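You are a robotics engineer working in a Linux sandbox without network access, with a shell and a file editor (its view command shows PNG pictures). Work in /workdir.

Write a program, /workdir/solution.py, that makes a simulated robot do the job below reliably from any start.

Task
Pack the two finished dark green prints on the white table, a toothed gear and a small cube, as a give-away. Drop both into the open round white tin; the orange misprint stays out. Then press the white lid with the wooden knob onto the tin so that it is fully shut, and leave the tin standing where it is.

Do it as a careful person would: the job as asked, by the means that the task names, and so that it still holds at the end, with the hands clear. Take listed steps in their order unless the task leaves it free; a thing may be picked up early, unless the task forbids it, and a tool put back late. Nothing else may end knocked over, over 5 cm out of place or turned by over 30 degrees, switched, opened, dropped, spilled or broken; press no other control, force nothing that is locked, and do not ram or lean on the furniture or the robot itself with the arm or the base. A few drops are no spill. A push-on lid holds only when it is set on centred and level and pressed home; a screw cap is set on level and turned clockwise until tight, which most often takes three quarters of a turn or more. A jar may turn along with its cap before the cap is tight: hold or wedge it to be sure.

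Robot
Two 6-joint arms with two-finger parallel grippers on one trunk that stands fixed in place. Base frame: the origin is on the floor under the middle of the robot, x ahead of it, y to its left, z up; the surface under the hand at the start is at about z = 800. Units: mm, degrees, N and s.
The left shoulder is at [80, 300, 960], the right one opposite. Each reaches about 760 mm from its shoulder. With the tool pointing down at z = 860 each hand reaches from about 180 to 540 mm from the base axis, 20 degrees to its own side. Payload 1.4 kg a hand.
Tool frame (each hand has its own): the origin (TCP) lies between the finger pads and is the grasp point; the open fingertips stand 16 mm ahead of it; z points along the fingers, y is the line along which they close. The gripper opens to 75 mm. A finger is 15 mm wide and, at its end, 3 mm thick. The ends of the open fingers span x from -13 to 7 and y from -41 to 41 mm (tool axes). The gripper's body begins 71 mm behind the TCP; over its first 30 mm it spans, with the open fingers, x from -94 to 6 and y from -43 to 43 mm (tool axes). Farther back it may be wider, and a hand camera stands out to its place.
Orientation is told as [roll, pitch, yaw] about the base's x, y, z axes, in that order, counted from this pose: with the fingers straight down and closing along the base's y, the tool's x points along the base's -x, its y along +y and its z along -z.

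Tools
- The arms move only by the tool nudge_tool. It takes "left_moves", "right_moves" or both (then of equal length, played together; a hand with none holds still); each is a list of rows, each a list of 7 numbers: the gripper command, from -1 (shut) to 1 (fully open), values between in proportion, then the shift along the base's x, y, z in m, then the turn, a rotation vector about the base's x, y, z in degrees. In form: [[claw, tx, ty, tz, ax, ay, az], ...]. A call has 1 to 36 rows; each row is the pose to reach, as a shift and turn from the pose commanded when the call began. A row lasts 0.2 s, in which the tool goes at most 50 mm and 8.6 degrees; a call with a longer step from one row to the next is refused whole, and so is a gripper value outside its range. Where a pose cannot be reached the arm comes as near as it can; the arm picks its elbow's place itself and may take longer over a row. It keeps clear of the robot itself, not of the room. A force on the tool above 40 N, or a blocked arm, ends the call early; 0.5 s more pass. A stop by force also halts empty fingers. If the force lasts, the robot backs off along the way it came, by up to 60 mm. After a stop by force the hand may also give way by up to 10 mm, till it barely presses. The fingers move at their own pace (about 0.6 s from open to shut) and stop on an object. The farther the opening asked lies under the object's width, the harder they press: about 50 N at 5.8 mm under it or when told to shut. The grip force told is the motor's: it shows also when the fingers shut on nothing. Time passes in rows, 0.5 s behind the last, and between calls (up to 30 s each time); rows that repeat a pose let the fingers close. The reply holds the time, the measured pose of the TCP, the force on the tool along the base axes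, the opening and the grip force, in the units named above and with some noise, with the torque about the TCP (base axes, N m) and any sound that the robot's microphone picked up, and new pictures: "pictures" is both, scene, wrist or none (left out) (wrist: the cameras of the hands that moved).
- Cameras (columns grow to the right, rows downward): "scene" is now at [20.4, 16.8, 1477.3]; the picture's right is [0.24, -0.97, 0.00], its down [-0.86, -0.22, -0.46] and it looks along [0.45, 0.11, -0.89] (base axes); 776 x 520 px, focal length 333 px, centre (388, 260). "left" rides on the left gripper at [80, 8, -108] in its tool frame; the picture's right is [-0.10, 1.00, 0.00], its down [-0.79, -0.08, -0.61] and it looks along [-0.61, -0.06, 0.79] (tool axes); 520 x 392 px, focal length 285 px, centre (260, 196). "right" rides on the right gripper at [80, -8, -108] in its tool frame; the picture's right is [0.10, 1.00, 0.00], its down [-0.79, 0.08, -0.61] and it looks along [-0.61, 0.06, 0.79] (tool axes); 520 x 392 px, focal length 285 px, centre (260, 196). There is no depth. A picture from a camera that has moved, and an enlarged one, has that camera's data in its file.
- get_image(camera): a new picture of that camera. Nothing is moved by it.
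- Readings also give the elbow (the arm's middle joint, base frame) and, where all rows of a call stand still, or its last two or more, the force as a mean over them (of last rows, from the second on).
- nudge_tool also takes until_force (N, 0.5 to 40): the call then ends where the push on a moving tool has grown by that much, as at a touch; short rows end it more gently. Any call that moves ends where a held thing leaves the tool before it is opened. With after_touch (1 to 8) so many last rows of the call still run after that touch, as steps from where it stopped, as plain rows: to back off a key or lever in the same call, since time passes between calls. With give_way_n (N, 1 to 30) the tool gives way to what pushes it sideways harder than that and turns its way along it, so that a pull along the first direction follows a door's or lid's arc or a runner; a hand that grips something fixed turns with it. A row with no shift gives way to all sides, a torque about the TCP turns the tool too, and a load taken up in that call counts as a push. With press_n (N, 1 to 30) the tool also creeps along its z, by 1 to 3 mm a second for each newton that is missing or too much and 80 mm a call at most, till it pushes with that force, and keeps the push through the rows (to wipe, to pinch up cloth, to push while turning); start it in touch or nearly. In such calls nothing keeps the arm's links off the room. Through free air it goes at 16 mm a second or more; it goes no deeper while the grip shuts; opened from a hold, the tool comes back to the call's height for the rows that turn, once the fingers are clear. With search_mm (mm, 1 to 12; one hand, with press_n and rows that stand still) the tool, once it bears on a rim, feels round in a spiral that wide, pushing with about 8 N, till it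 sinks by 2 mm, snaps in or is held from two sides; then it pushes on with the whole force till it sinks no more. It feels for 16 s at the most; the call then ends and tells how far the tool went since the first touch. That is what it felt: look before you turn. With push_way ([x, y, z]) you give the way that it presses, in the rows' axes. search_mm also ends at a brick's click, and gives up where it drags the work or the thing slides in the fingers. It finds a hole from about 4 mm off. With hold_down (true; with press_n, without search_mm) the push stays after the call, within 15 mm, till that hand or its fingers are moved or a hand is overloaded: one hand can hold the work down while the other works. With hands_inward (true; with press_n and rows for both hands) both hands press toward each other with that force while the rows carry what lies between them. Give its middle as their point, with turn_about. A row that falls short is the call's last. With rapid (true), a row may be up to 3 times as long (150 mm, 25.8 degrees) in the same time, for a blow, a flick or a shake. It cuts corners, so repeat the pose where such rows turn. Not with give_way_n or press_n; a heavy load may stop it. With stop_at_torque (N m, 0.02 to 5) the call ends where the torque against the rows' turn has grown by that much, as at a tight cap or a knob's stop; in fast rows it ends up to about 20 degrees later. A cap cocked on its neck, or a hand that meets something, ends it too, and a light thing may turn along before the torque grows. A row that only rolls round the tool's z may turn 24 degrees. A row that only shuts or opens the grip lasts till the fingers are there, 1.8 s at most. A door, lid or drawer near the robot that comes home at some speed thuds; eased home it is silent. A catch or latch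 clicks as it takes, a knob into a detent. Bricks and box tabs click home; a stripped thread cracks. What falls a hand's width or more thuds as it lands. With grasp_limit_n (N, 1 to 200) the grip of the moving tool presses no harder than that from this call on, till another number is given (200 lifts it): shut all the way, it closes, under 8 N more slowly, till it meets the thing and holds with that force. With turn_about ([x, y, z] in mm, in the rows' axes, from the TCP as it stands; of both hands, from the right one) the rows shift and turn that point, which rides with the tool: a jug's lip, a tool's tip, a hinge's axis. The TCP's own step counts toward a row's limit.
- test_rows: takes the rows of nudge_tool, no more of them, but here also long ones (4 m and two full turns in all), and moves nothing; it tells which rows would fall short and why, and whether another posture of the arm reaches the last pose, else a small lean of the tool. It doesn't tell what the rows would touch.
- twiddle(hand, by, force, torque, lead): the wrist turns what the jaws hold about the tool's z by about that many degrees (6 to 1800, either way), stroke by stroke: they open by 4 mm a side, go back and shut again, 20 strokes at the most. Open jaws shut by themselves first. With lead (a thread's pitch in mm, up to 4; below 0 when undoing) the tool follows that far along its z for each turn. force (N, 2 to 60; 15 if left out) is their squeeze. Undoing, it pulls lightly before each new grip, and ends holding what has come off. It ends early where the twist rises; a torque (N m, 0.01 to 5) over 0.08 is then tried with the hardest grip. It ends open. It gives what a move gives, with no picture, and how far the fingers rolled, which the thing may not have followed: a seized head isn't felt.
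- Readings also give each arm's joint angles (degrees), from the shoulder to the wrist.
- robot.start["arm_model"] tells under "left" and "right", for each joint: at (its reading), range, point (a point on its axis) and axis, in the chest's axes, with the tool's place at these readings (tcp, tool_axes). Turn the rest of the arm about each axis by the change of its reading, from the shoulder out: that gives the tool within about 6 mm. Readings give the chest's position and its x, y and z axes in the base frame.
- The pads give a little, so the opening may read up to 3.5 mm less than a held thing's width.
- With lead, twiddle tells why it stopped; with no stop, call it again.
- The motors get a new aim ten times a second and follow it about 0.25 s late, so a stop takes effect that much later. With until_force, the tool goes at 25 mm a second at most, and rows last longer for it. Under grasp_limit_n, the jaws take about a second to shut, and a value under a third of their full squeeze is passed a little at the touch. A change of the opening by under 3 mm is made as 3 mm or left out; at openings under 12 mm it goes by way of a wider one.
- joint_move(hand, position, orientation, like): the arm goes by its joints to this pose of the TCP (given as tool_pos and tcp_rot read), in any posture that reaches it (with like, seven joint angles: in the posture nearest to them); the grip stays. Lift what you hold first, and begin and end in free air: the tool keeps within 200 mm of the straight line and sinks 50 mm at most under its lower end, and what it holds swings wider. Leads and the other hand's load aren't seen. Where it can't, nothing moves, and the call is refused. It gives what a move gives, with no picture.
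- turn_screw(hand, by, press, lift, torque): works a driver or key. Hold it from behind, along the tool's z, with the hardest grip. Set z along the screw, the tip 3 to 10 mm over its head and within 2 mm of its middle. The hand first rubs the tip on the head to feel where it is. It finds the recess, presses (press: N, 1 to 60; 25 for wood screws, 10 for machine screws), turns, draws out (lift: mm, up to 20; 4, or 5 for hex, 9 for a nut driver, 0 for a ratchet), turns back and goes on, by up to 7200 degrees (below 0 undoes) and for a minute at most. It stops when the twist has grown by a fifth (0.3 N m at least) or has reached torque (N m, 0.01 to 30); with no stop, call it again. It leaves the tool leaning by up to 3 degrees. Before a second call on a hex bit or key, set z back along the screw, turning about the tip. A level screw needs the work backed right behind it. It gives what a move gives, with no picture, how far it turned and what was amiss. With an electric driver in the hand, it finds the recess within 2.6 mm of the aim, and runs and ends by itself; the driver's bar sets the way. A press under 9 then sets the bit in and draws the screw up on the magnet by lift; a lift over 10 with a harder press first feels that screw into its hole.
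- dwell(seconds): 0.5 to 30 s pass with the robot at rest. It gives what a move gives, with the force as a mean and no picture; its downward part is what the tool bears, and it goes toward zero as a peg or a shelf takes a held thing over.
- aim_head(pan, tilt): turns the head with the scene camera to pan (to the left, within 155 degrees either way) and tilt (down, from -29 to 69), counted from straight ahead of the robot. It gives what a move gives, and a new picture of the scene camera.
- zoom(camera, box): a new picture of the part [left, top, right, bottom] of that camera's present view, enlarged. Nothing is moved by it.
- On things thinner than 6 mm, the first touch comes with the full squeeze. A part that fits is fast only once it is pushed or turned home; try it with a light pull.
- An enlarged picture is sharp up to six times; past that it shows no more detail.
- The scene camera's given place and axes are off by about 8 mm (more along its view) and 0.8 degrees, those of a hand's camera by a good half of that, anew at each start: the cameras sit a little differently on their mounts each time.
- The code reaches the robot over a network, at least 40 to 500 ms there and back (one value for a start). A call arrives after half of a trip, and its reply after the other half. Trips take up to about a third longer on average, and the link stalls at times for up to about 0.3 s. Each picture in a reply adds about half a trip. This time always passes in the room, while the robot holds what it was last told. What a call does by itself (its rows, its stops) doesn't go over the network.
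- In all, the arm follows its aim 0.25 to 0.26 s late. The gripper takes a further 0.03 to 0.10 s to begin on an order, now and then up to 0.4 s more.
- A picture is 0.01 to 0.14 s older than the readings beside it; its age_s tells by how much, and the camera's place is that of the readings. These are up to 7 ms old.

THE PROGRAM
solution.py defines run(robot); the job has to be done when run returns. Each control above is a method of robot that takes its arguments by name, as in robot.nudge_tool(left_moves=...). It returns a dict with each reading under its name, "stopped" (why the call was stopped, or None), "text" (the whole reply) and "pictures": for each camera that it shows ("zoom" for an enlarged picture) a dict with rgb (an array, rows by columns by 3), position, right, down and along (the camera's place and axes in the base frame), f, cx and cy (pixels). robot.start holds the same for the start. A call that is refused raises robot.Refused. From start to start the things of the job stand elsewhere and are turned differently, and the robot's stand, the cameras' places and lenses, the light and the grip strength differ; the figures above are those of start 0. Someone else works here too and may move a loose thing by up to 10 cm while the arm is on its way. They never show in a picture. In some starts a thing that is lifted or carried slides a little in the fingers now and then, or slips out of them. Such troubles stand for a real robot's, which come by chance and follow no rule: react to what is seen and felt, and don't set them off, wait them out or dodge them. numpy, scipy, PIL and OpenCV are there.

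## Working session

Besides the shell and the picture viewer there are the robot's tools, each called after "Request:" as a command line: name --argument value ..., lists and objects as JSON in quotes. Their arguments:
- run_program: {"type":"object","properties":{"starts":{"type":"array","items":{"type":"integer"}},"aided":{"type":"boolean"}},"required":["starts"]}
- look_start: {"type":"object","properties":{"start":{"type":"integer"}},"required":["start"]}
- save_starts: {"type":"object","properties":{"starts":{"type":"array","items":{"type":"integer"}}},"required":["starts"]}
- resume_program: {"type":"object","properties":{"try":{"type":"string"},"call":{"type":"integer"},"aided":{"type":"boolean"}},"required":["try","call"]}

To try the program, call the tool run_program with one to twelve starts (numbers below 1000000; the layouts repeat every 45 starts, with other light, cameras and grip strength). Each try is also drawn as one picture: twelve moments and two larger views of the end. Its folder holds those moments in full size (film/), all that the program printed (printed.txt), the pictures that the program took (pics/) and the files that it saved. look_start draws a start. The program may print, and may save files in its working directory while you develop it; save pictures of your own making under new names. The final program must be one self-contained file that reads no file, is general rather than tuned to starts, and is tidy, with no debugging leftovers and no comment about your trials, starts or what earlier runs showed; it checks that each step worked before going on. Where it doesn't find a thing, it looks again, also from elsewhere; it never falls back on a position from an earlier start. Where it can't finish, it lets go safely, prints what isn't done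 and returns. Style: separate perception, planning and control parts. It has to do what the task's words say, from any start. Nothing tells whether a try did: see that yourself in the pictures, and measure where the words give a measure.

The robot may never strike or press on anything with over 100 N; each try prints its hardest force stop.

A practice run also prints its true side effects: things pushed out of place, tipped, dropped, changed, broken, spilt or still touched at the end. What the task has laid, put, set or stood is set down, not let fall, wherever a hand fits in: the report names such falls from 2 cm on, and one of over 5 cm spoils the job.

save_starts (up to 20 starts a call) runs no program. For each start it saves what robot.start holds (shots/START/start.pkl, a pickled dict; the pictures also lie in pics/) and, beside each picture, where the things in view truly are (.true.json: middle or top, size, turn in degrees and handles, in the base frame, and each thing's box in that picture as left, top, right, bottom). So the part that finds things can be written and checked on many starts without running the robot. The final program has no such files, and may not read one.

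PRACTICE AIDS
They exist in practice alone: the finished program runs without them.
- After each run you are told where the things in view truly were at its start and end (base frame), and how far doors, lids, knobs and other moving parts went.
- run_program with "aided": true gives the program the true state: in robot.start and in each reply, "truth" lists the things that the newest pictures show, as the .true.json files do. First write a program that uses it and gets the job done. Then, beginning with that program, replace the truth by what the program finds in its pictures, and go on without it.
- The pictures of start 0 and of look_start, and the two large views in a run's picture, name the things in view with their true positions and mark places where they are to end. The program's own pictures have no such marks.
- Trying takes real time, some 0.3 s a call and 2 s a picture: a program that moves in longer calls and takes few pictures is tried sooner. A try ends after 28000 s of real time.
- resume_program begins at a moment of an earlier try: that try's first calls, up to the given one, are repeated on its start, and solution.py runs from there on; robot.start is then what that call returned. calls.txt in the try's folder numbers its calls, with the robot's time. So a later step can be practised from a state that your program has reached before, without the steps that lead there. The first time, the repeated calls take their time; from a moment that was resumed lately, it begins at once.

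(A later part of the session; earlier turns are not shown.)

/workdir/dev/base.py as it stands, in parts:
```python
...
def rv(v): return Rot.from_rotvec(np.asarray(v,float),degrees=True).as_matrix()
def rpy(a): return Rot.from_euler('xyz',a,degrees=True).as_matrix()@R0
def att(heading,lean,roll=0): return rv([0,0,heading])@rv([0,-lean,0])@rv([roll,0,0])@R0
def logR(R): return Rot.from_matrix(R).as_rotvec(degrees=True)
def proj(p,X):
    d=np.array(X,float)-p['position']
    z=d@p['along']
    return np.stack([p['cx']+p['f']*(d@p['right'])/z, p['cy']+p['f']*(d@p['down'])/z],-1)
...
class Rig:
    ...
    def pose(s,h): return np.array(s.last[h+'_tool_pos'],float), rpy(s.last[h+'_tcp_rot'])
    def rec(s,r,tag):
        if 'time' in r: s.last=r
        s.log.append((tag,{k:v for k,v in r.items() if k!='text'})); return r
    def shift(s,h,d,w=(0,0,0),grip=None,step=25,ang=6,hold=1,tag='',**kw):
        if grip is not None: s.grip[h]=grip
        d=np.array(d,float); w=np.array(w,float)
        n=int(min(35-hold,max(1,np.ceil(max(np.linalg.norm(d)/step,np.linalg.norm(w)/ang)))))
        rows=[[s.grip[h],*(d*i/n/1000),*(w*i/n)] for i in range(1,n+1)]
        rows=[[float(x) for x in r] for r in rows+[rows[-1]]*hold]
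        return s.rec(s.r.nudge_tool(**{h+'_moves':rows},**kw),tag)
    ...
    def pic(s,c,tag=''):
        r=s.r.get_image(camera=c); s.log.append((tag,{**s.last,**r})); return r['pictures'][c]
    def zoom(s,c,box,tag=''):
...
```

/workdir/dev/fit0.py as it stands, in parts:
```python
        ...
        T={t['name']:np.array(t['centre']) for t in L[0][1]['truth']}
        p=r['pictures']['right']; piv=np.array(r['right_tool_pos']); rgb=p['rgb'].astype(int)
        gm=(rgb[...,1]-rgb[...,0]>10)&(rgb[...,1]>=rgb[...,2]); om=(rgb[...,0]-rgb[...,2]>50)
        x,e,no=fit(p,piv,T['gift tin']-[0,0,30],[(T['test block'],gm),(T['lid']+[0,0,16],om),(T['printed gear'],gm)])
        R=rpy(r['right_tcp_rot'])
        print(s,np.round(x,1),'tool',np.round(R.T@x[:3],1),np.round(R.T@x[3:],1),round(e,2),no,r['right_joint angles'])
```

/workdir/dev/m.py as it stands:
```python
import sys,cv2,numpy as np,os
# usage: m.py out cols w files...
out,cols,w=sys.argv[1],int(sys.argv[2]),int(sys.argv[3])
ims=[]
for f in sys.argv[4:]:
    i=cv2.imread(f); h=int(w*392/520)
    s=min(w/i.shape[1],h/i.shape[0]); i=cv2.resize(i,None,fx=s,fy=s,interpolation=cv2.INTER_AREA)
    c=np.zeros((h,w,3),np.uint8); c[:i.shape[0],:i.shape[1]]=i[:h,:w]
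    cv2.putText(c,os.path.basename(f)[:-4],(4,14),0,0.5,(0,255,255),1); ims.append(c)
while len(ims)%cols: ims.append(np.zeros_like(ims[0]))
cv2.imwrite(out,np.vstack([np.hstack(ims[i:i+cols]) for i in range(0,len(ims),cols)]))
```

```bash
cd /workdir; D=$(ls -d runs/* | tail -1); echo $D; sed -e "s/'size'.*'yaw'/yaw/; s/'name': 'lid', //; s/ q \[[^]]*\]//" $D/out.txt | cut -c1-260; rm dev/a.png; python3 dev/m.py dev/a.png 4 480 $(ls $D/pics/*.png | tail -n +5)
```

```text
runs/006_start0
 7.2 [386.6, -224.6, 841.5] [-1.2, -43.2, 51.0] F [-0.3, -1.4, 2.7] w 75.0 0.1 None
 11.2 [400.0, -129.9, 931.3] [0.0, -19.9, -0.3] F [-1.7, -1.6, -0.8] w 75.0 0.0 None
 15.3 [420.0, 63.3, 981.8] [0.5, -24.7, -89.6] F [-4.5, 2.1, -1.9] w 75.0 0.0 None
pre 21.8 [438.6, -160.4, 836.7] [0.2, -20.1, 24.9] F [-0.7, 1.0, 1.4] w 75.0 0.1 None
shut 23.7 [443.2, -158.5, 842.4] [0.3, -21.5, 25.0] F [-3.1, 0.1, 3.9] w 19.6 50.2 None
{'centre': [446.0, -156.0, 822.0], yaw: 91.0, 'tilt': 0, 'foot_top_z': [800.0, 844.0], 'handles': [[446.0, -156.0, 839.0]]}
lift 25.4 [433.9, -163.0, 907.4] [0.6, -18.2, 24.9] F [0.0, -0.8, -2.9] w 19.6 49.7 None
{'centre': [435.0, -161.0, 886.0], yaw: 91.0, 'tilt': 3, 'foot_top_z': [860.0, 911.0], 'handles': [[436.0, -160.0, 903.0]]}
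 27.5 [455.2, 130.8, 853.6] [0.1, -42.5, -89.3] F [-1.5, 0.0, -1.8] w 75.0 0.0 None
 29.9 [478.5, -12.5, 922.9] [0.9, -19.5, 25.1] F [-9.7, -7.0, -4.6] w 19.6 49.9 None
{'centre': [480.0, -10.0, 900.0], yaw: 91.0, 'tilt': 2, 'foot_top_z': [876.0, 924.0], 'handles': [[481.0, -10.0, 917.0]]}
 31.0 [475.4, -13.7, 904.8] [0.7, -18.4, 25.1] F [2.6, 1.6, 0.9] w 19.6 50.1 None
{'centre': [477.0, -12.0, 882.0], yaw: 91.0, 'tilt': 3, 'foot_top_z': [856.0, 907.0], 'handles': [[478.0, -12.0, 899.0]]}
 32.0 [476.0, -12.9, 913.7] [0.8, -18.8, 25.1] F [-2.5, -1.3, -2.1] w 19.6 49.9 None
{'centre': [478.0, -11.0, 891.0], yaw: 91.0, 'tilt': 3, 'foot_top_z': [866.0, 915.0], 'handles': [[479.0, -11.0, 908.0]]}
 33.0 [475.9, -12.9, 913.7] [0.8, -18.8, 25.1] F [4.0, 3.1, 0.5] w 19.6 50.4 None
{'centre': [478.0, -11.0, 891.0], yaw: 91.0, 'tilt': 3, 'foot_top_z': [866.0, 915.0], 'handles': [[479.0, -11.0, 908.0]]}
0 34.6 [475.3, -13.1, 911.5] [0.7, -18.6, 25.1] F [4.8, 2.9, 1.4] w 19.6 50.4 None
    {'centre': [477.0, -11.0, 888.0], yaw: 91.0, 'tilt': 3, 'foot_top_z': [863.0, 913.0], 'handles': [[478.0, -11.0, 905.0]]} [476.0, -11.0, 830.0] []
1 35.7 [475.7, -12.7, 911.0] [0.7, -18.7, 25.1] F [4.4, 2.9, 0.9] w 19.6 50.4 None
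    {'centre': [477.0, -11.0, 888.0], yaw: 91.0, 'tilt': 3, 'foot_top_z': [863.0, 912.0], 'handles': [[478.0, -11.0, 905.0]]} [476.0, -11.0, 830.0] []
2 36.7 [474.8, -12.6, 906.5] [0.7, -18.5, 25.1] F [3.1, 1.8, 1.1] w 19.6 50.2 None
    {'centre': [476.0, -11.0, 883.0], yaw: 91.0, 'tilt': 3, 'foot_top_z': [858.0, 908.0], 'handles': [[477.0, -11.0, 901.0]]} [476.0, -12.0, 830.0] []
3 37.7 [474.8, -12.8, 904.3] [0.7, -18.5, 25.1] F [4.9, 2.7, 0.8] w 19.6 49.9 None
    {'centre': [476.0, -11.0, 881.0], yaw: 91.0, 'tilt': 3, 'foot_top_z': [856.0, 906.0], 'handles': [[477.0, -11.0, 898.0]]} [476.0, -12.0, 830.0] []
4 38.8 [474.8, -12.6, 902.2] [0.7, -18.5, 25.1] F [4.7, 2.8, 0.7] w 19.6 50.1 None
    {'centre': [476.0, -11.0, 879.0], yaw: 91.0, 'tilt': 3, 'foot_top_z': [854.0, 904.0], 'handles': [[477.0, -11.0, 896.0]]} [476.0, -12.0, 830.0] []
5 39.8 [474.8, -12.7, 900.0] [0.7, -18.5, 25.1] F [4.9, 2.8, 1.0] w 19.6 49.7 None
    {'centre': [476.0, -11.0, 876.0], yaw: 91.0, 'tilt': 3, 'foot_top_z': [851.0, 902.0], 'handles': [[477.0, -11.0, 894.0]]} [476.0, -12.0, 830.0] []
6 41.0 [475.1, -12.6, 898.4] [0.7, -18.5, 25.1] F [5.3, 2.7, 0.2] w 19.6 49.8 None
    {'centre': [476.0, -11.0, 875.0], yaw: 91.0, 'tilt': 3, 'foot_top_z': [850.0, 900.0], 'handles': [[477.0, -11.0, 893.0]]} [476.0, -12.0, 830.0] []
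7 42.0 [475.0, -12.5, 896.2] [0.7, -18.5, 25.1] F [6.3, 2.4, -0.2] w 19.6 49.1 None
    {'centre': [476.0, -11.0, 873.0], yaw: 91.0, 'tilt': 3, 'foot_top_z': [848.0, 898.0], 'handles': [[477.0, -11.0, 890.0]]} [476.0, -12.0, 830.0] []
8 43.0 [474.9, -12.7, 894.5] [0.7, -18.5, 25.1] F [4.9, 3.6, 1.1] w 19.6 49.7 None
    {'centre': [476.0, -11.0, 871.0], yaw: 91.0, 'tilt': 3, 'foot_top_z': [846.0, 896.0], 'handles': [[477.0, -11.0, 888.0]]} [476.0, -12.0, 830.0] []
9 44.0 [474.8, -12.6, 893.2] [0.6, -18.5, 25.1] F [6.0, 4.1, 1.5] w 19.6 49.8 None
    {'centre': [477.0, -11.0, 870.0], yaw: 91.0, 'tilt': 3, 'foot_top_z': [845.0, 895.0], 'handles': [[477.0, -11.0, 887.0]]} [476.0, -11.0, 830.0] []
10 45.2 [474.8, -12.5, 892.8] [0.7, -18.8, 25.1] F [5.5, 3.3, 1.6] w 19.6 49.9 None
    {'centre': [477.0, -11.0, 870.0], yaw: 91.0, 'tilt': 3, 'foot_top_z': [845.0, 894.0], 'handles': [[478.0, -11.0, 887.0]]} [476.0, -11.0, 830.0] []
11 46.3 [474.8, -12.4, 892.4] [0.7, -18.9, 25.1] F [5.8, 4.2, 3.1] w 19.6 49.8 None
    {'centre': [477.0, -11.0, 869.0], yaw: 91.0, 'tilt': 3, 'foot_top_z': [845.0, 894.0], 'handles': [[478.0, -11.0, 887.0]]} [476.0, -11.0, 830.0] []
12 47.3 [476.0, -11.7, 892.3] [0.7, -19.1, 25.1] F [5.7, 3.4, 2.8] w 19.6 49.8 None
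    {'centre': [478.0, -10.0, 869.0], yaw: 91.0, 'tilt': 2, 'foot_top_z': [845.0, 893.0], 'handles': [[479.0, -10.0, 887.0]]} [477.0, -11.0, 830.0] []
13 48.3 [476.1, -11.6, 892.0] [0.8, -19.4, 25.1] F [6.9, 3.3, 3.3] w 19.6 49.8 None
    {'centre': [478.0, -10.0, 869.0], yaw: 91.0, 'tilt': 2, 'foot_top_z': [845.0, 893.0], 'handles': [[479.0, -10.0, 886.0]]} [478.0, -10.0, 830.0] []
14 49.4 [476.3, -11.5, 891.8] [0.8, -19.5, 25.1] F [6.8, 4.3, 3.9] w 19.6 49.4 None
    {'centre': [478.0, -10.0, 869.0], yaw: 91.0, 'tilt': 2, 'foot_top_z': [845.0, 893.0], 'handles': [[479.0, -10.0, 886.0]]} [478.0, -10.0, 830.0] []
15 50.4 [477.9, -10.7, 891.3] [0.7, -19.9, 25.1] F [6.5, 4.8, 3.7] w 19.6 49.5 None
    {'centre': [480.0, -9.0, 868.0], yaw: 91.0, 'tilt': 1, 'foot_top_z': [845.0, 892.0], 'handles': [[481.0, -9.0, 886.0]]} [480.0, -9.0, 830.0] ['heard: snap']
16 51.4 [478.0, -10.7, 891.0] [0.7, -20.2, 25.0] F [5.6, 3.3, 3.9] w 19.6 50.4 None
    {'centre': [480.0, -9.0, 868.0], yaw: 91.0, 'tilt': 1, 'foot_top_z': [845.0, 891.0], 'handles': [[481.0, -9.0, 886.0]]} [480.0, -9.0, 830.0] []
17 52.5 [478.4, -10.7, 890.8] [0.7, -20.3, 25.0] F [6.7, 5.1, 3.7] w 19.6 49.7 None
    {'centre': [481.0, -9.0, 868.0], yaw: 91.0, 'tilt': 1, 'foot_top_z': [845.0, 891.0], 'handles': [[481.0, -9.0, 886.0]]} [480.0, -9.0, 830.0] []
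18 53.5 [478.7, -10.8, 890.6] [0.6, -20.4, 25.0] F [6.5, 4.6, 5.3] w 19.6 50.2 None
    {'centre': [481.0, -9.0, 868.0], yaw: 91.0, 'tilt': 1, 'foot_top_z': [845.0, 891.0], 'handles': [[481.0, -9.0, 885.0]]} [481.0, -9.0, 830.0] []
19 54.5 [478.8, -10.4, 890.4] [0.5, -20.6, 25.1] F [5.4, 3.1, 5.7] w 19.6 50.3 None
    {'centre': [481.0, -9.0, 868.0], yaw: 91.0, 'tilt': 1, 'foot_top_z': [846.0, 890.0], 'handles': [[482.0, -9.0, 885.0]]} [481.0, -9.0, 830.0] []
20 55.5 [479.5, -10.3, 890.4] [0.4, -20.9, 25.1] F [5.8, 3.4, 7.0] w 19.6 49.7 None
    {'centre': [482.0, -9.0, 868.0], yaw: 91.0, 'tilt': 0, 'foot_top_z': [846.0, 890.0], 'handles': [[482.0, -9.0, 885.0]]} [482.0, -9.0, 830.0] []
21 56.6 [479.6, -10.4, 890.2] [0.4, -20.9, 25.0] F [4.8, 2.8, 6.5] w 19.6 49.9 None
    {'centre': [482.0, -9.0, 868.0], yaw: 91.0, 'tilt': 0, 'foot_top_z': [846.0, 890.0], 'handles': [[482.0, -9.0, 885.0]]} [482.0, -8.0, 830.0] []
{'centre': [476.0, 17.0, 868.0], yaw: 92.0, 'tilt': 0, 'foot_top_z': [846.0, 890.0], 'handles': [[476.0, 17.0, 885.0]]}
```

View /workdir/dev/a.png

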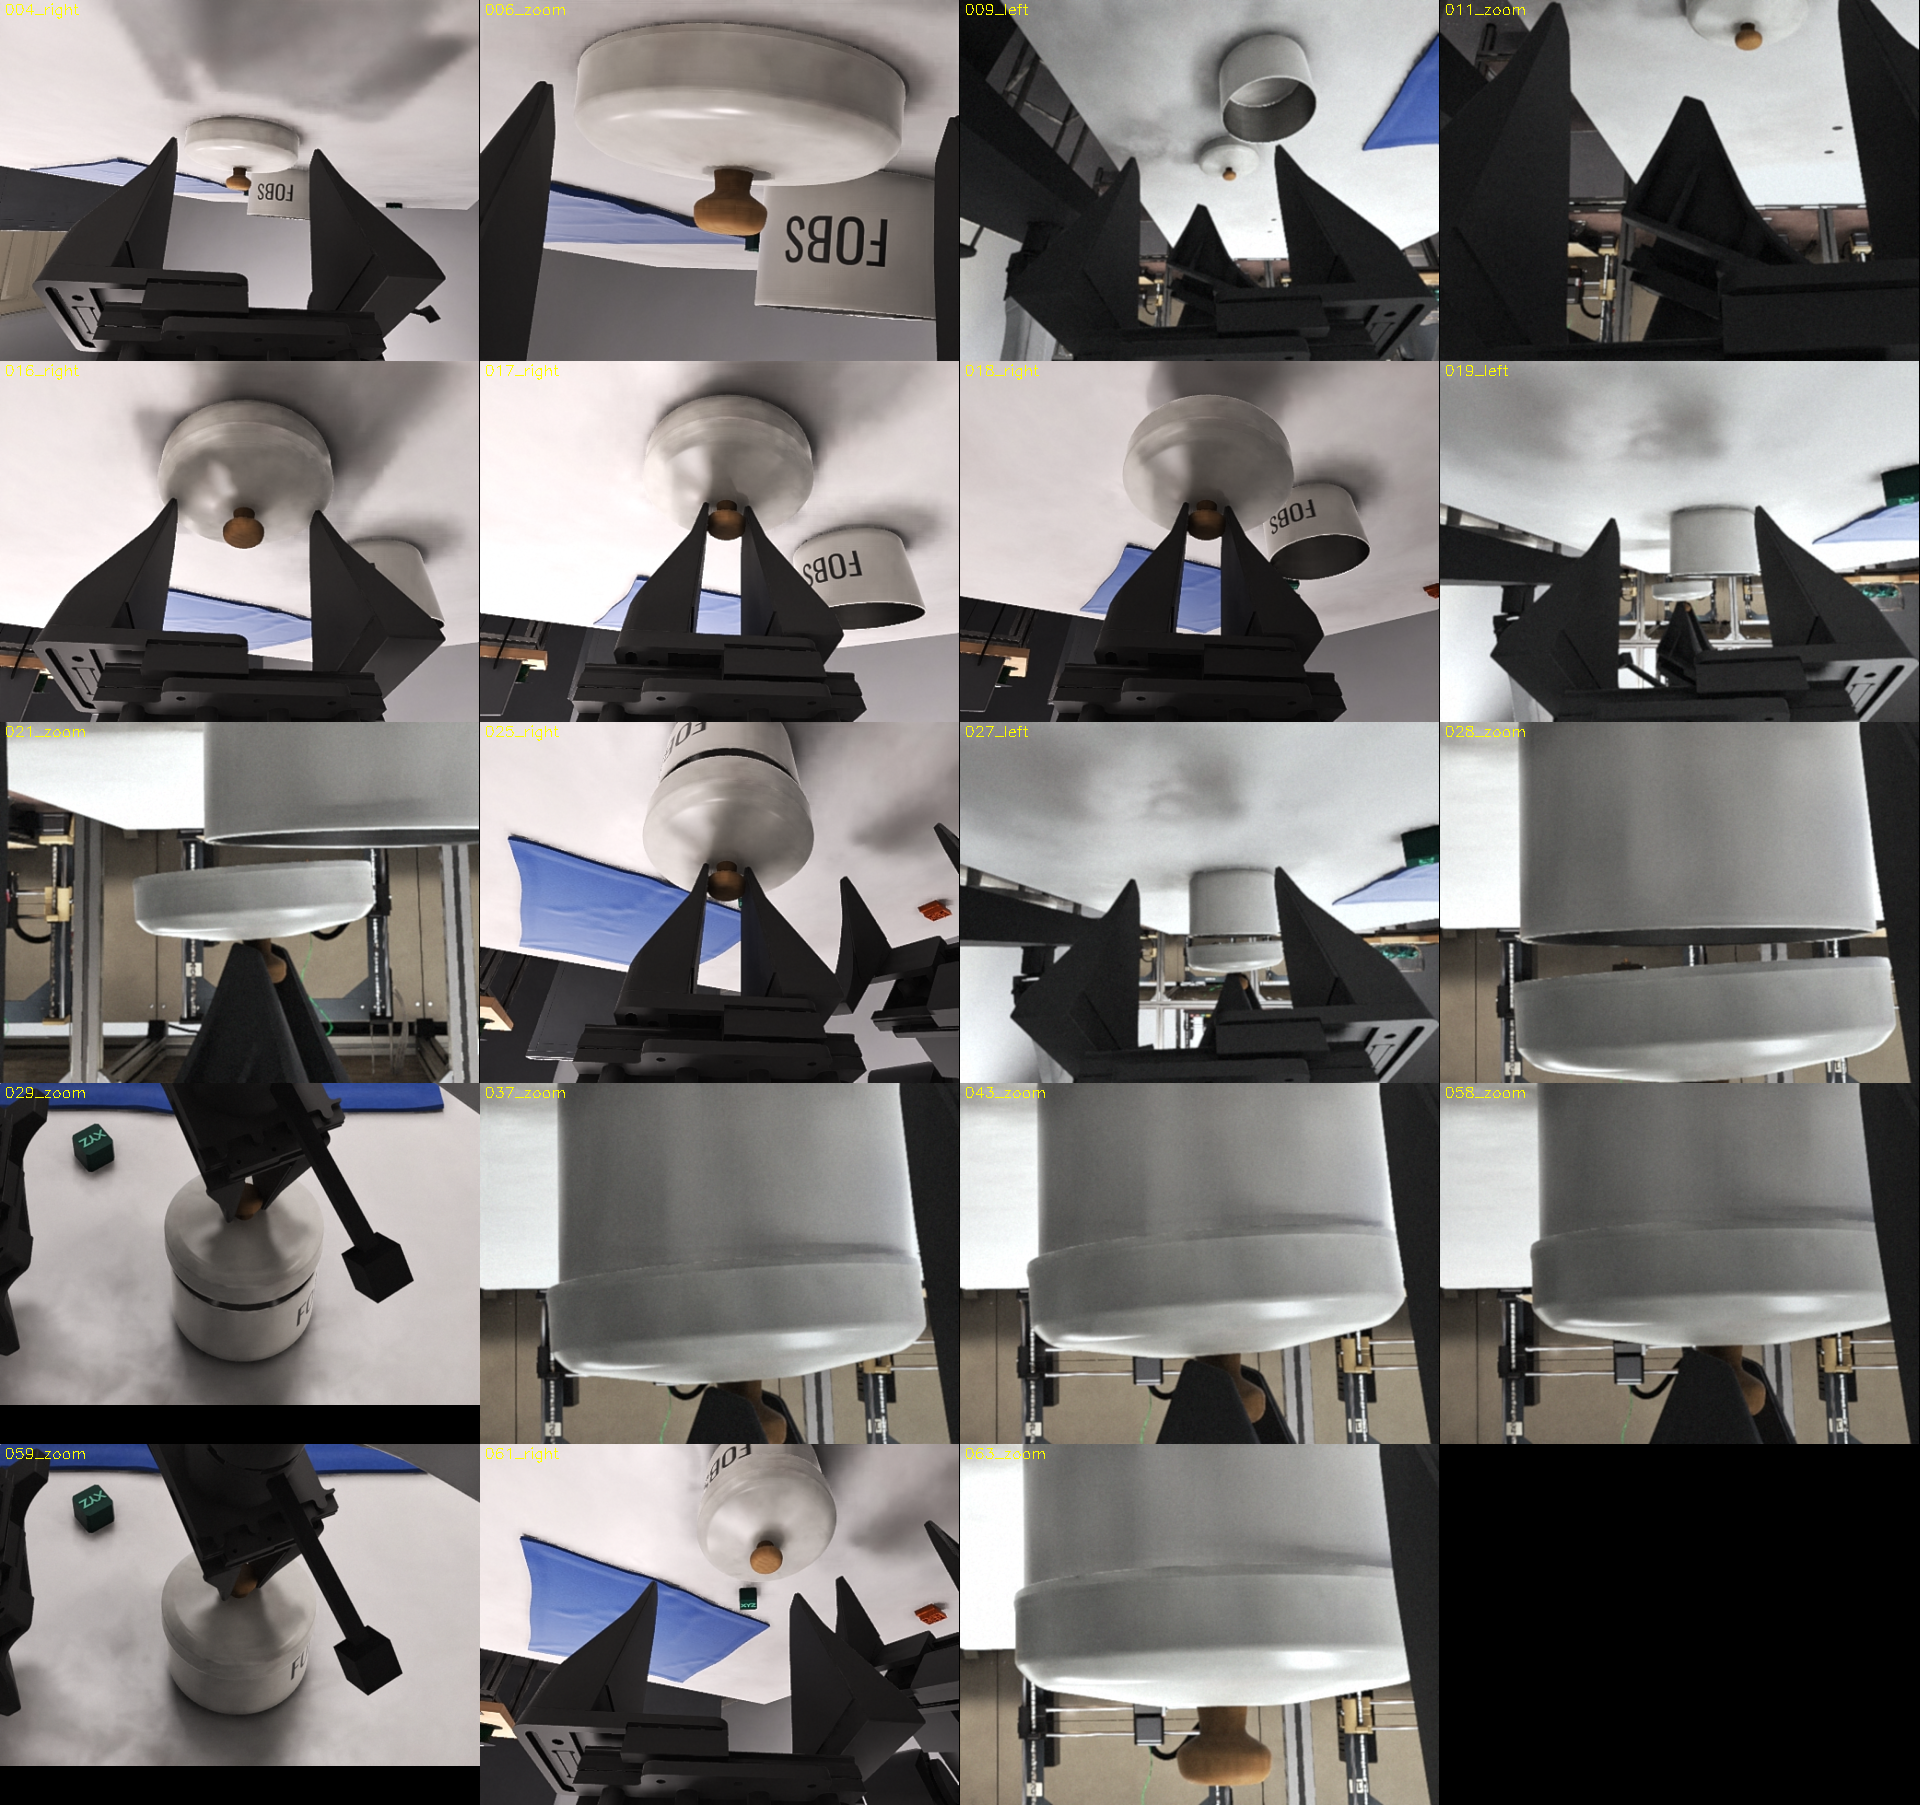

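```bash
cd /workdir; cat > dev/prof.py <<'E'
import sys; sys.path.insert(0,'dev')
from base import *
L=pickle.load(open('runs/006_start0/log.pkl','rb'))
Z={t:r for t,r in L if 'zoom' in r.get('pictures',{})}
def rect(p,c,ex,ez,x0,x1,z0,z1,s,R=np.eye(3)):
    xs=np.arange(x0,x1,1/s); zs=np.arange(z1,z0,-1/s)
    P=c+xs[None,:,None]*ex+zs[:,None,None]*ez
    uv=proj(p,P).astype(np.float32)-.5
    im=cv2.remap(p['rgb'],uv[...,0],uv[...,1],cv2.INTER_CUBIC)
    im=(255*(im/255.)**.6).astype(np.uint8)
    for x in range(x0,x1,10):
        cv2.line(im,(int((x-x0)*s),0),(int((x-x0)*s),im.shape[0]),(0,160,255),1); cv2.putText(im,str(x),(int((x-x0)*s)+2,12),0,.4,(255,0,0),1)
    for z in range(z0,z1,10):
        cv2.line(im,(0,int((z1-z)*s)),(im.shape[1],int((z1-z)*s)),(0,160,255),1); cv2.putText(im,str(z),(2,int((z1-z)*s)-2),0,.4,(255,0,0),1)
    return im
p=Z['lidside']['pictures']['zoom']; c=np.array([440,-160,800.]); d=c-p['position']; print(d); ex=np.cross(d,[0,0,1]); ex/=np.linalg.norm(ex)
a=rect(p,c,ex,np.array([0,0,1.]),-60,60,-20,50,8)
r=Z['fingers']; p=r['pictures']['zoom']; R=rpy(r['right_tcp_rot']); c=np.array(r['right_tool_pos'])+R@[0,37.5,0]
b=rect(p,c,R[:,0],-R[:,2],-110,40,-30,100,560/130)
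cv2.imwrite('dev/a.png',np.hstack([a,b[:a.shape[0]]])[:,:,::-1])
E
python3 dev/prof.py
```

```text
[132.4 171.9 -64.9]
```

View /workdir/dev/a.png

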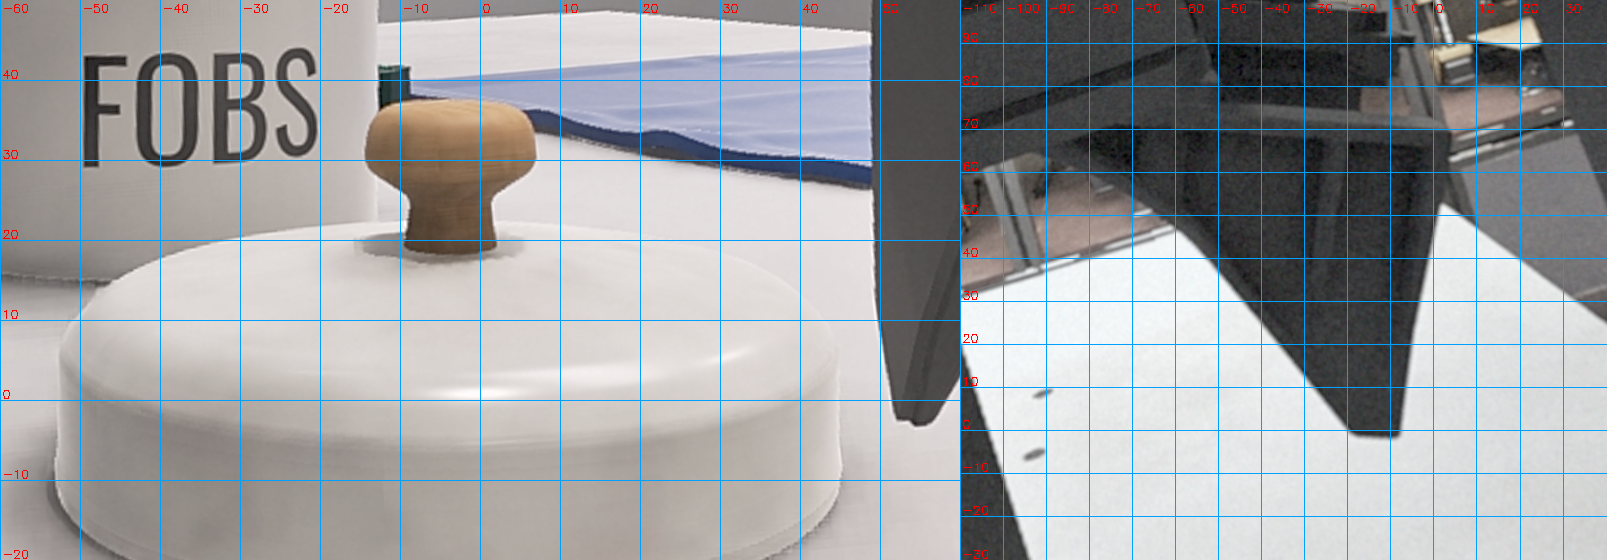

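```bash
cd /workdir; cat dev/base.py - > solution.py <<'E'
def run(robot):
    g=Rig(robot); rs=np.random.default_rng(int(robot.start['pictures']['scene']['f']*10))
    D=[]
    for h,sg in (('right',-1),('left',1)):
        p,R=g.pose(h); 
        def to(p2,R2,tag):
            nonlocal p,R
            r=g.shift(h,p2-p,logR(R2@R.T),hold=1); p,R=p2,R2
            D.append((h,tag,p,R,{k:v for k,v in r.items() if k.startswith(h) or k in('time','stopped')}))
        to(p,R,'init')
        for c,hd,ln in (((430,sg*130,930),-sg*25,20),((520,sg*0,920),-sg*35,30),((330,sg*200,920),-sg*20,20)):
            c=np.array(c,float); to(c,att(hd,ln),'big')
            for i in range(14):
                s=[2,4,10,20][i%4]
                to(c+np.clip(p-c+rs.normal(size=3)*s,-25,25),att(hd+rs.normal()*s/8,ln+rs.normal()*s/8,rs.normal()*s/8),'small')
            r=g.rec(robot.dwell(seconds=3),''); D.append((h,'dwell',p,R,{k:v for k,v in r.items() if k.startswith(h) or k in('time','stopped')}))
        to(np.array([320,sg*420,950.]),att(sg*20,15),'big')
    r=robot.aim_head(pan=0,tilt=55)
    pickle.dump((robot.start['arm_model'],D),open('id.pkl','wb'))
E
```

```text
(no output)
```

Request:
run_program --starts '[1,4,10]'

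```text
start 1: the program ran to its end; ended at 135 s after 101 calls; force stops 0; side effects: none; picture: runs/007_start1/film.png
truly, at the start (base frame, mm): printed gear middle [441.0, 254.0, 805.0], turned 98.0 degrees; gift tin middle [462.0, 47.0, 830.0], turned 177.0 degrees; test block middle [604.0, 112.0, 810.0], turned 91.0 degrees; misprinted test block middle [499.0, 222.0, 807.0], turned 90.0 degrees; lid middle [440.0, -160.0, 822.0], turned 90.0 degrees
truly, at the end (base frame, mm): printed gear middle [441.0, 254.0, 805.0], turned 98.0 degrees; gift tin middle [462.0, 47.0, 830.0], turned 177.0 degrees; test block middle [604.0, 112.0, 810.0], turned 91.0 degrees; misprinted test block middle [499.0, 222.0, 807.0], turned 90.0 degrees; lid middle [440.0, -160.0, 822.0], turned 90.0 degrees

start 4: the program ran to its end; ended at 130 s after 101 calls; force stops 0; side effects: none; picture: runs/007_start4/film.png
truly, at the start (base frame, mm): printed gear middle [454.0, 134.0, 805.0], turned -106.0 degrees; gift tin middle [478.0, -71.0, 830.0], turned -4.0 degrees; test block middle [573.0, 74.0, 810.0], turned 107.0 degrees; misprinted test block middle [492.0, 212.0, 807.0], turned 90.0 degrees; lid middle [590.0, -210.0, 822.0], turned 90.0 degrees
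truly, at the end (base frame, mm): printed gear middle [454.0, 134.0, 805.0], turned -106.0 degrees; gift tin middle [478.0, -71.0, 830.0], turned -4.0 degrees; test block middle [573.0, 74.0, 810.0], turned 107.0 degrees; misprinted test block middle [492.0, 212.0, 807.0], turned 90.0 degrees; lid middle [590.0, -210.0, 822.0], turned 90.0 degrees

start 10: the program ran to its end; ended at 157 s after 101 calls; force stops 0; side effects: none; picture: runs/007_start10/film.png
truly, at the start (base frame, mm): printed gear middle [422.0, 191.0, 805.0], turned -61.0 degrees; gift tin middle [372.0, 52.0, 830.0], turned 87.0 degrees; test block middle [453.0, 123.0, 810.0], turned -98.0 degrees; misprinted test block middle [372.0, 262.0, 807.0], turned 90.0 degrees; lid middle [490.0, -160.0, 822.0], turned 90.0 degrees
truly, at the end (base frame, mm): printed gear middle [422.0, 191.0, 805.0], turned -61.0 degrees; gift tin middle [372.0, 52.0, 830.0], turned 87.0 degrees; test block middle [453.0, 123.0, 810.0], turned -98.0 degrees; misprinted test block middle [372.0, 262.0, 807.0], turned 90.0 degrees; lid middle [490.0, -160.0, 822.0], turned 90.0 degrees
```

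```bash
cd /workdir; cat > dev/kin0.py <<'E'
import sys; sys.path.insert(0,'dev')
from base import *
Z=np.array([0,0,1.])
def ik(sg,p,R):
    # geometric joints: swing, shoulder, elbow, wrist pitch, wrist yaw, roll
    w=p+R@[-43.5,0,-167]-[60,sg*300,960]
    a=np.arctan2(w[1],w[0]); out=np.array([np.cos(a),np.sin(a),0]); n=np.cross(Z,out)
    z=R[:,2]; yaw=np.arcsin(z@n); lean=np.arctan2(z@out,-z[2])
    fw=out*np.cos(lean)+Z*np.sin(lean); side=np.cross(fw,z)
    roll=np.arctan2(-R[:,0]@side,-R[:,0]@fw)
    r=w@out-20-73.6*np.sin(lean); h=w[2]+73.6*np.cos(lean); d=np.hypot(r,h)
    L1,L2=264,252.2
    b=np.arccos((d*d-L1*L1-L2*L2)/(2*L1*L2)); e=np.arctan2(h,r)+np.arctan2(L2*np.sin(b),L1+L2*np.cos(b))
    return np.degrees([a,np.pi/2-e,b,-lean+(e-b),yaw,roll])
if __name__=='__main__':
  for s in (1,4,10):
    M,D=pickle.load(open(f'runs/007_start{s}/id.pkl','rb'))
    for h,sg in (('right',-1),('left',1)):
        E=[d for d in D if d[0]==h]
        qm=np.array([ik(sg,np.array(d[4][h+'_tool_pos']),rpy(d[4][h+'_tcp_rot'])) for d in E])
        qr=np.array([d[4][h+'_joint angles'] for d in E])[:,[0,1,3,4,5,6]]
        qc=np.array([ik(sg,d[2],d[3]) for d in E])
        sgn=np.sign([np.corrcoef(qm[:,j],qr[:,j])[0,1] for j in range(6)])
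        print(s,h,sgn,np.round((qr-sgn*qm).mean(0),2),np.round((qr-sgn*qm).std(0),2))
        if s==1 and h=='right':
            for i in range(1,34): print(E[i][1][:3],np.round(qc[i]-qc[i-1],1),np.round(qc[i]-qm[i],2),np.round(np.array(E[i][4][h+'_tool_pos'])-E[i][2],1))
E
python3 dev/kin0.py; python3 -c "
import pickle,numpy as np
np.set_printoptions(suppress=True,precision=2)
for s in (0,30,7):
  m=pickle.load(open(f'shots/{s}/start.pkl','rb'))['arm_model']['left']; P=np.array(m['point']); R=np.array(m['tool_axes']).T; A=np.array(m['axis'])
  print(m['at'],np.linalg.norm(P[3]-P[1]),np.linalg.norm(P[4]-P[3]),R.T@(P[4]-m['tcp']),R.T@(P[5]-m['tcp']),R.T@(P[6]-m['tcp']))
"
```

```text
1 right [ 1.  1.  1.  1. -1. -1.] [ 0.    0.14 13.59 76.28 90.   -0.  ] [0.04 0.05 0.09 0.08 0.04 0.05]
big [ 24.4  -5.2  -3.2 -11.8   0.4  -0. ] [-0.12 -0.42 -0.31 -0.17 -0.09  0.3 ] [-2.8  0.2 -4.5]
sma [-0.1  0.  -0.1  0.5  0.2  0.6] [-0.16 -0.32 -0.49  0.25  0.19  0.59] [-1.8  0.3 -4.4]
sma [ 0.3 -0.9  2.2 -2.  -0.9 -1.5] [ 0.04 -0.63  0.08  0.02 -0.12 -0.15] [ 0.1  0.  -3.8]
sma [ 0.1 -4.   2.9  1.   0.2 -0.3] [ 0.15 -0.47  0.17  0.52 -0.03 -0.4 ] [ 3.   0.1 -1.8]
sma [ 1.   4.6  0.8 -0.9  0.9  0.5] [ 0.07  0.58  0.2  -0.1   0.22  0.13] [ 1.5 -0.4  4.6]
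sma [ 0.3 -3.4  5.1 -5.6 -0.9 -0.6] [ 0.29 -0.74  0.3  -0.36 -0.41 -0.18] [-0.2 -1.1 -3.5]
sma [-0.4 -0.7 -0.2  0.8 -0.1  0.6] [ 0.02 -0.91  0.22  0.21 -0.28  0.32] [ 0.7  1.4 -4.5]
sma [-0.   1.7 -1.4  0.9  0.5  0.5] [-0.05  0.65 -0.47  0.34  0.14  0.53] [-0.6  0.1  2. ]
sma [-6.8  5.3 -6.8 -1.2  4.7  6. ] [-0.14  0.61 -0.49 -0.36  0.43  0.33] [-3.3 -1.1  1.4]
sma [ 1.5  1.3 -2.3  2.5 -3.3 -1.6] [ 0.33  0.64 -0.55  0.39 -0.35 -0.55] [ 0.1 -1.9  2. ]
sma [ 1.1 -1.   1.4 -0.6  0.1 -1.2] [ 0.24 -0.26  0.44 -0.2  -0.2  -0.34] [ 1.6 -0.9  0.3]
sma [-0.4 -0.9  1.6 -1.4  0.9 -0.1] [ 0.02 -0.96  0.81 -0.75  0.15 -0.15] [ 0.4 -0.6 -3.1]
sma [-0.7 -3.2  2.9 -1.2 -0.5 -4.3] [-0.1  -0.72  0.33 -0.14 -0.35 -0.26] [-0.1  1.6 -3.3]
sma [ 0.6  1.6 -2.4  2.7 -0.5  5.1] [ 0.24  0.57 -0.45  0.34 -0.23  0.22] [-0.1 -0.9  1.8]
sma [-0.3  0.2  1.1 -0.7  0.5  0.4] [-0.01  0.55  0.47 -0.07  0.18  0.44] [2.5 0.8 6. ]
dwe [0. 0. 0. 0. 0. 0.] [-0.01  0.5   0.49 -0.14  0.19  0.44] [2.3 0.7 5.7]
big [ 12.3  25.5 -41.7   5.8  -1.   -2.5] [ 0.14  0.45 -0.08  0.12 -0.19 -0.11] [ 0.9 -0.5  3.9]
sma [-0.2 -0.5  1.5 -0.8  0.2  0. ] [ 0.01  0.35  0.16  0.13  0.01 -0.03] [1.2 0.6 4.3]
sma [ 0.   0.1 -1.6  1.4 -0.7 -0.4] [ 0.09  0.25 -0.41  0.24 -0.29 -0.34] [-0.3 -0.4  0.2]
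sma [-0.7 -1.5 -0.7  4.6 -1.4  1.2] [-0.17 -0.77 -0.4   0.66 -0.49  0.32] [-1.   3.2 -8.4]
sma [  0.   -6.   14.4 -11.2   0.2   0.2] [-0.13 -0.96  0.59 -0.33 -0.04  0.36] [-0.5  1.6 -5.5]
sma [-0.7  0.1 -0.8  1.2  2.5  0.4] [-0.1  -0.91  0.01  0.05  0.07  0.17] [-0.8  0.5 -7.9]
sma [ 0.2 -0.5  1.2 -0.8 -0.3  0.1] [ 0.02 -0.99  0.57 -0.19 -0.08  0.31] [ 0.6  0.7 -5.6]
sma [-0.5  1.4 -2.2  0.8  0.2 -1.1] [-0.11  0.26  0.08  0.03  0.04 -0.27] [0.2 0.9 2.8]
sma [-0.6 -1.7  7.1 -5.8  4.   3. ] [-0.11 -1.13  0.4  -0.42  0.35  0.23] [-1.  -0.4 -8.1]
sma [ 1.3  0.  -0.6  1.2 -4.3 -2.6] [ 0.36 -0.83 -0.29  0.82 -0.41 -0.36] [ 2.2 -1.4 -7.7]
sma [ 0.2 -1.   2.8 -3.3 -0.8 -0.5] [ 0.19 -1.21  0.99 -0.75 -0.2  -0.36] [ 1.  -1.  -5.9]
sma [-0.7  1.3 -1.2  0.7  4.1  1.6] [-0.21 -0.03 -0.18 -0.07  0.35  0.11] [-1.6  0.3 -1.5]
sma [ 0.8  3.6 -6.4  3.9 -6.5  0.2] [ 0.22  0.52 -0.2   0.08 -0.3   0.12] [ 0.6 -0.9  3.6]
sma [-1.2 -0.4  0.9 -0.9  3.9 -0.5] [-0.31  0.19 -0.06  0.17  0.29 -0.23] [-0.4  1.9  1.6]
sma [ 0.5 -0.2  0.3 -0.1 -0.7 -0.5] [ 0.03 -0.02 -0.    0.1  -0.19 -0.48] [ 0.4  0.1 -0.1]
dwe [0. 0. 0. 0. 0. 0.] [ 0.03  0.01 -0.06  0.13 -0.19 -0.48] [ 0.3  0.  -0.1]
big [-11.  -46.2  53.9   2.2  -1.7  -3.3] [-0.44 -0.47  0.43  0.64  0.02  0.32] [3.5 3.9 0.4]
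1 left [-1.  1.  1.  1.  1.  1.] [ 0.    0.15 13.56 76.29 90.   -0.  ] [0.04 0.07 0.14 0.1  0.05 0.04]
4 right [ 1.  1.  1.  1. -1. -1.] [1.000e-02 1.700e-01 1.353e+01 7.631e+01 9.000e+01 1.000e-02] [0.03 0.12 0.26 0.17 0.04 0.05]
4 left [-1.  1.  1.  1.  1.  1.] [ 1.000e-02  1.400e-01  1.357e+01  7.628e+01  9.001e+01 -0.000e+00] [0.03 0.05 0.12 0.09 0.05 0.04]
10 right [ 1.  1.  1.  1. -1. -1.] [ 0.    0.16 13.55 76.29 89.99 -0.  ] [0.04 0.1  0.24 0.15 0.04 0.05]
10 left [-1.  1.  1.  1.  1.  1.] [-0.    0.16 13.55 76.29 89.99  0.  ] [0.04 0.07 0.15 0.11 0.04 0.04]
[0.13, 26.79, 0.0, 93.14, 59.6, 89.68, -0.33] 264.03698604551596 252.1969270233085 [ -43.96   -0.41 -240.26] [ -83.56    0.22 -166.33] [ -43.97    0.01 -130.95]
[-51.23, 27.04, 0.0, 93.5, 59.55, 90.46, -51.09] 263.9848669905152 252.1517796883456 [ -43.55    0.31 -240.33] [ -68.86   30.77 -166.3 ] [ -44.04   -0.01 -131.03]
[0.23, 26.72, 0.0, 93.4, 59.92, 89.63, -0.25] 263.9916286551526 252.2304700070949 [ -43.93   -0.59 -240.23] [ -83.48    0.13 -166.26] [ -44.     -0.08 -131.03]/workdir/dev/kin0.py:13: RuntimeWarning: invalid value encountered in arccos
  b=np.arccos((d*d-L1*L1-L2*L2)/(2*L1*L2)); e=np.arctan2(h,r)+np.arctan2(L2*np.sin(b),L1+L2*np.cos(b))
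```

```bash
cd /workdir; cat > dev/kin1.py <<'E'
import sys; sys.path.insert(0,'dev')
from kin0 import *
np.set_printoptions(suppress=True,precision=2,linewidth=150)
def jac(sg,p,R):
    Ji=np.zeros((6,6)); q=ik(sg,p,R)
    for k in range(6):
        d=np.zeros(6); d[k]=.01
        Ji[:,k]=(ik(sg,p+d[:3],rv(d[3:])@R)-q)/.01
    return np.linalg.inv(Ji)   # mm/deg, deg/deg
for s in (1,4,10):
    M,D=pickle.load(open(f'runs/007_start{s}/id.pkl','rb'))
    for h,sg in (('right',-1),('left',1)):
        E=[d for d in D if d[0]==h]
        qm=np.array([ik(sg,np.array(d[4][h+'_tool_pos']),rpy(d[4][h+'_tcp_rot'])) for d in E])
        qc=np.array([ik(sg,d[2],d[3]) for d in E])
        tau=[]
        for d in E:
            J=jac(sg,np.array(d[4][h+'_tool_pos']),rpy(d[4][h+'_tcp_rot']))
            F=d[4].get(h+'_mean force',d[4][h+'_contact_force'])
            tau.append(J[:3].T@F*1e-3*57.3+J[3:].T@d[4][h+'_torque'])
        tau=np.array(tau); lag=qc-qm; ok=np.isfinite(lag).all(1); dq=np.diff(qm,axis=0,prepend=qm[:1])
        print(s,h,'k Nm/deg',np.array([np.polyfit(lag[ok,j],tau[ok,j],1)[0] for j in range(6)]),'corr',np.array([np.corrcoef(lag[ok,j],tau[ok,j])[0,1] for j in range(6)]))
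        up=[lag[ok&(dq[:,j]>.3),j] for j in range(6)]; dn=[lag[ok&(dq[:,j]<-.3),j] for j in range(6)]
        print('    half',np.array([(u.mean()-d.mean())/2 for u,d in zip(up,dn)]),'mid',np.array([(u.mean()+d.mean())/2 for u,d in zip(up,dn)]),'sd',np.array([(u.std()+d.std())/2 for u,d in zip(up,dn)]))
E
python3 dev/kin1.py 2>/dev/null
```

```text
1 right k Nm/deg [-0.81  0.38 -2.26  0.63  0.1  -0.12] corr [-0.64  0.37 -0.7   0.22  0.21 -0.66]
    half [0.19 0.55 0.38 0.28 0.23 0.3 ] mid [-0.01 -0.11  0.04  0.03  0.01  0.02] sd [0.11 0.25 0.21 0.23 0.16 0.18]
1 left k Nm/deg [-1.03  0.56 -2.39  1.94  0.14 -0.13] corr [-0.64  0.58 -0.76  0.6   0.29 -0.61]
    half [0.2  0.61 0.37 0.25 0.17 0.24] mid [-0.02  0.03 -0.07 -0.07  0.07 -0.01] sd [0.11 0.31 0.26 0.28 0.24 0.23]
4 right k Nm/deg [-0.02 -0.11  0.19 -0.26  0.06 -0.03] corr [-0.04 -0.14  0.32 -0.35  0.2  -0.41]
    half [ 0.15  0.13 -0.86 -0.11  0.3   0.32] mid [ 0.61  0.62 -2.17  1.51 -0.17 -0.67] sd [0.55 1.12 2.86 1.96 0.2  0.74]
4 left k Nm/deg [-0.68  0.36 -1.86  1.36  0.1  -0.14] corr [-0.65  0.28 -0.75  0.5   0.25 -0.61]
    half [0.21 0.53 0.37 0.17 0.22 0.18] mid [ 0.02 -0.11 -0.05  0.04 -0.04 -0.02] sd [0.1  0.34 0.46 0.34 0.15 0.15]
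10 right k Nm/deg [-0.48  0.5  -1.54  1.49 -0.01 -0.14] corr [-0.43  0.45 -0.59  0.47 -0.03 -0.69]
    half [0.18 0.59 0.35 0.19 0.3  0.24] mid [-0.03 -0.08 -0.01 -0.07  0.04  0.05] sd [0.12 0.31 0.48 0.3  0.25 0.2 ]
10 left k Nm/deg [-0.85  0.63 -1.11  1.23  0.03 -0.14] corr [-0.56  0.7  -0.57  0.57  0.08 -0.68]
    half [0.22 0.8  0.53 0.31 0.26 0.3 ] mid [ 0.02  0.03 -0.26  0.07  0.   -0.  ] sd [0.1  0.39 0.59 0.44 0.2  0.15]
```

```bash
cd /workdir
cat > dev/tips.py <<'E'
import sys,json; sys.path.insert(0,'dev')
from base import *
np.set_printoptions(suppress=True,precision=2,linewidth=150)
acc={'left':[],'right':[]}
for s in range(60):
    d=pickle.load(open(f'shots/{s}/start.pkl','rb'))
    for h in acc:
        p=d['pictures'][h]; R=rpy(d[h+'_tcp_rot']); c=R.T@(p['position']-d[h+'_tool_pos']); a=R.T@p['along']
        g=p['rgb'].max(2)<75
        t=[]
        for x0,x1 in((150,235),(300,385)):
            m=g[120:260,x0:x1]; ys=np.nonzero(m.any(1))[0]
            y=ys[0]; t+=[x0+np.nonzero(m[y])[0].mean(),y+120]
        acc[h].append([*c,*a,*t])
for h in acc:
    A=np.array(acc[h]); print(h,np.median(A,0),'\n',1.48*np.median(abs(A-np.median(A,0)),0))
# colours
from collections import defaultdict
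C=defaultdict(list)
for s in range(60):
    p=pickle.load(open(f'shots/{s}/start.pkl','rb'))['pictures']['scene']; im=p['rgb'].astype(float)
    T={t['name']:t for t in json.load(open(f'shots/{s}/pics/000_scene.true.json'))['things']}
    u=proj(p,np.array([[x,y,800] for x in range(420,620,10) for y in range(-150,200,10)])).astype(int)
    w=np.median(im[u[:,1],u[:,0]],0); C['table'].append(w)
    for n,t in T.items():
        if 'box' not in t or n=='gift tin': continue
        b=t['box']; c=im[b[1]:b[3]+1,b[0]:b[2]+1].reshape(-1,3)/w
        if len(c)<60: continue
        k=(c[:,1]-c[:,0])/(c[:,1]+c[:,0]+.1) if n in('test block','printed gear') else (c[:,0]-c[:,2])/(c[:,2]+c[:,0]+.1)
        C[n].append(np.median(c[np.argsort(-k)[:20]],0))
    u=proj(p,np.array([780,20,803.])).astype(int); C['cloth'].append(im[u[1],u[0]]/w)
for n,v in C.items(): print(n,np.percentile(v,[2,50,98],axis=0).tolist() and np.percentile(v,[2,50,98],axis=0).round(2).tolist())
d=pickle.load(open('shots/3/start.pkl','rb'))
cv2.imwrite('dev/a.png',np.hstack([cv2.resize((255*(d['pictures'][h]['rgb'][120:]/255.)**.5).astype(np.uint8),None,fx=1.7,fy=1.7,interpolation=cv2.INTER_CUBIC) for h in acc])[:,:,::-1])
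E
python3 dev/tips.py
```

```text
left [  79.84    7.77 -107.82   -0.61   -0.06    0.79  182.5   164.    340.    154.  ] 
 [ 0.41  0.45  0.15  0.    0.    0.    8.14 12.58  6.66  5.92]
right [  79.74   -7.85 -107.24   -0.61    0.06    0.79  182.75  155.    340.5   167.  ] 
 [0.79 0.79 0.17 0.   0.   0.   7.77 6.66 6.66 8.14]
table [[177.36, 182.18, 182.54], [210.5, 211.0, 209.5], [243.82, 247.46, 245.73]]
printed gear [[0.02, 0.11, 0.08], [0.05, 0.16, 0.13], [0.12, 0.27, 0.23]]
test block [[0.02, 0.12, 0.08], [0.1, 0.22, 0.18], [0.18, 0.33, 0.28]]
misprinted test block [[0.22, 0.05, 0.0], [0.34, 0.09, 0.02], [0.52, 0.2, 0.11]]
lid [[0.33, 0.23, 0.11], [0.58, 0.42, 0.27], [0.95, 0.76, 0.52]]
cloth [[0.24, 0.37, 0.71], [0.28, 0.42, 0.78], [1.12, 1.13, 1.12]]
```

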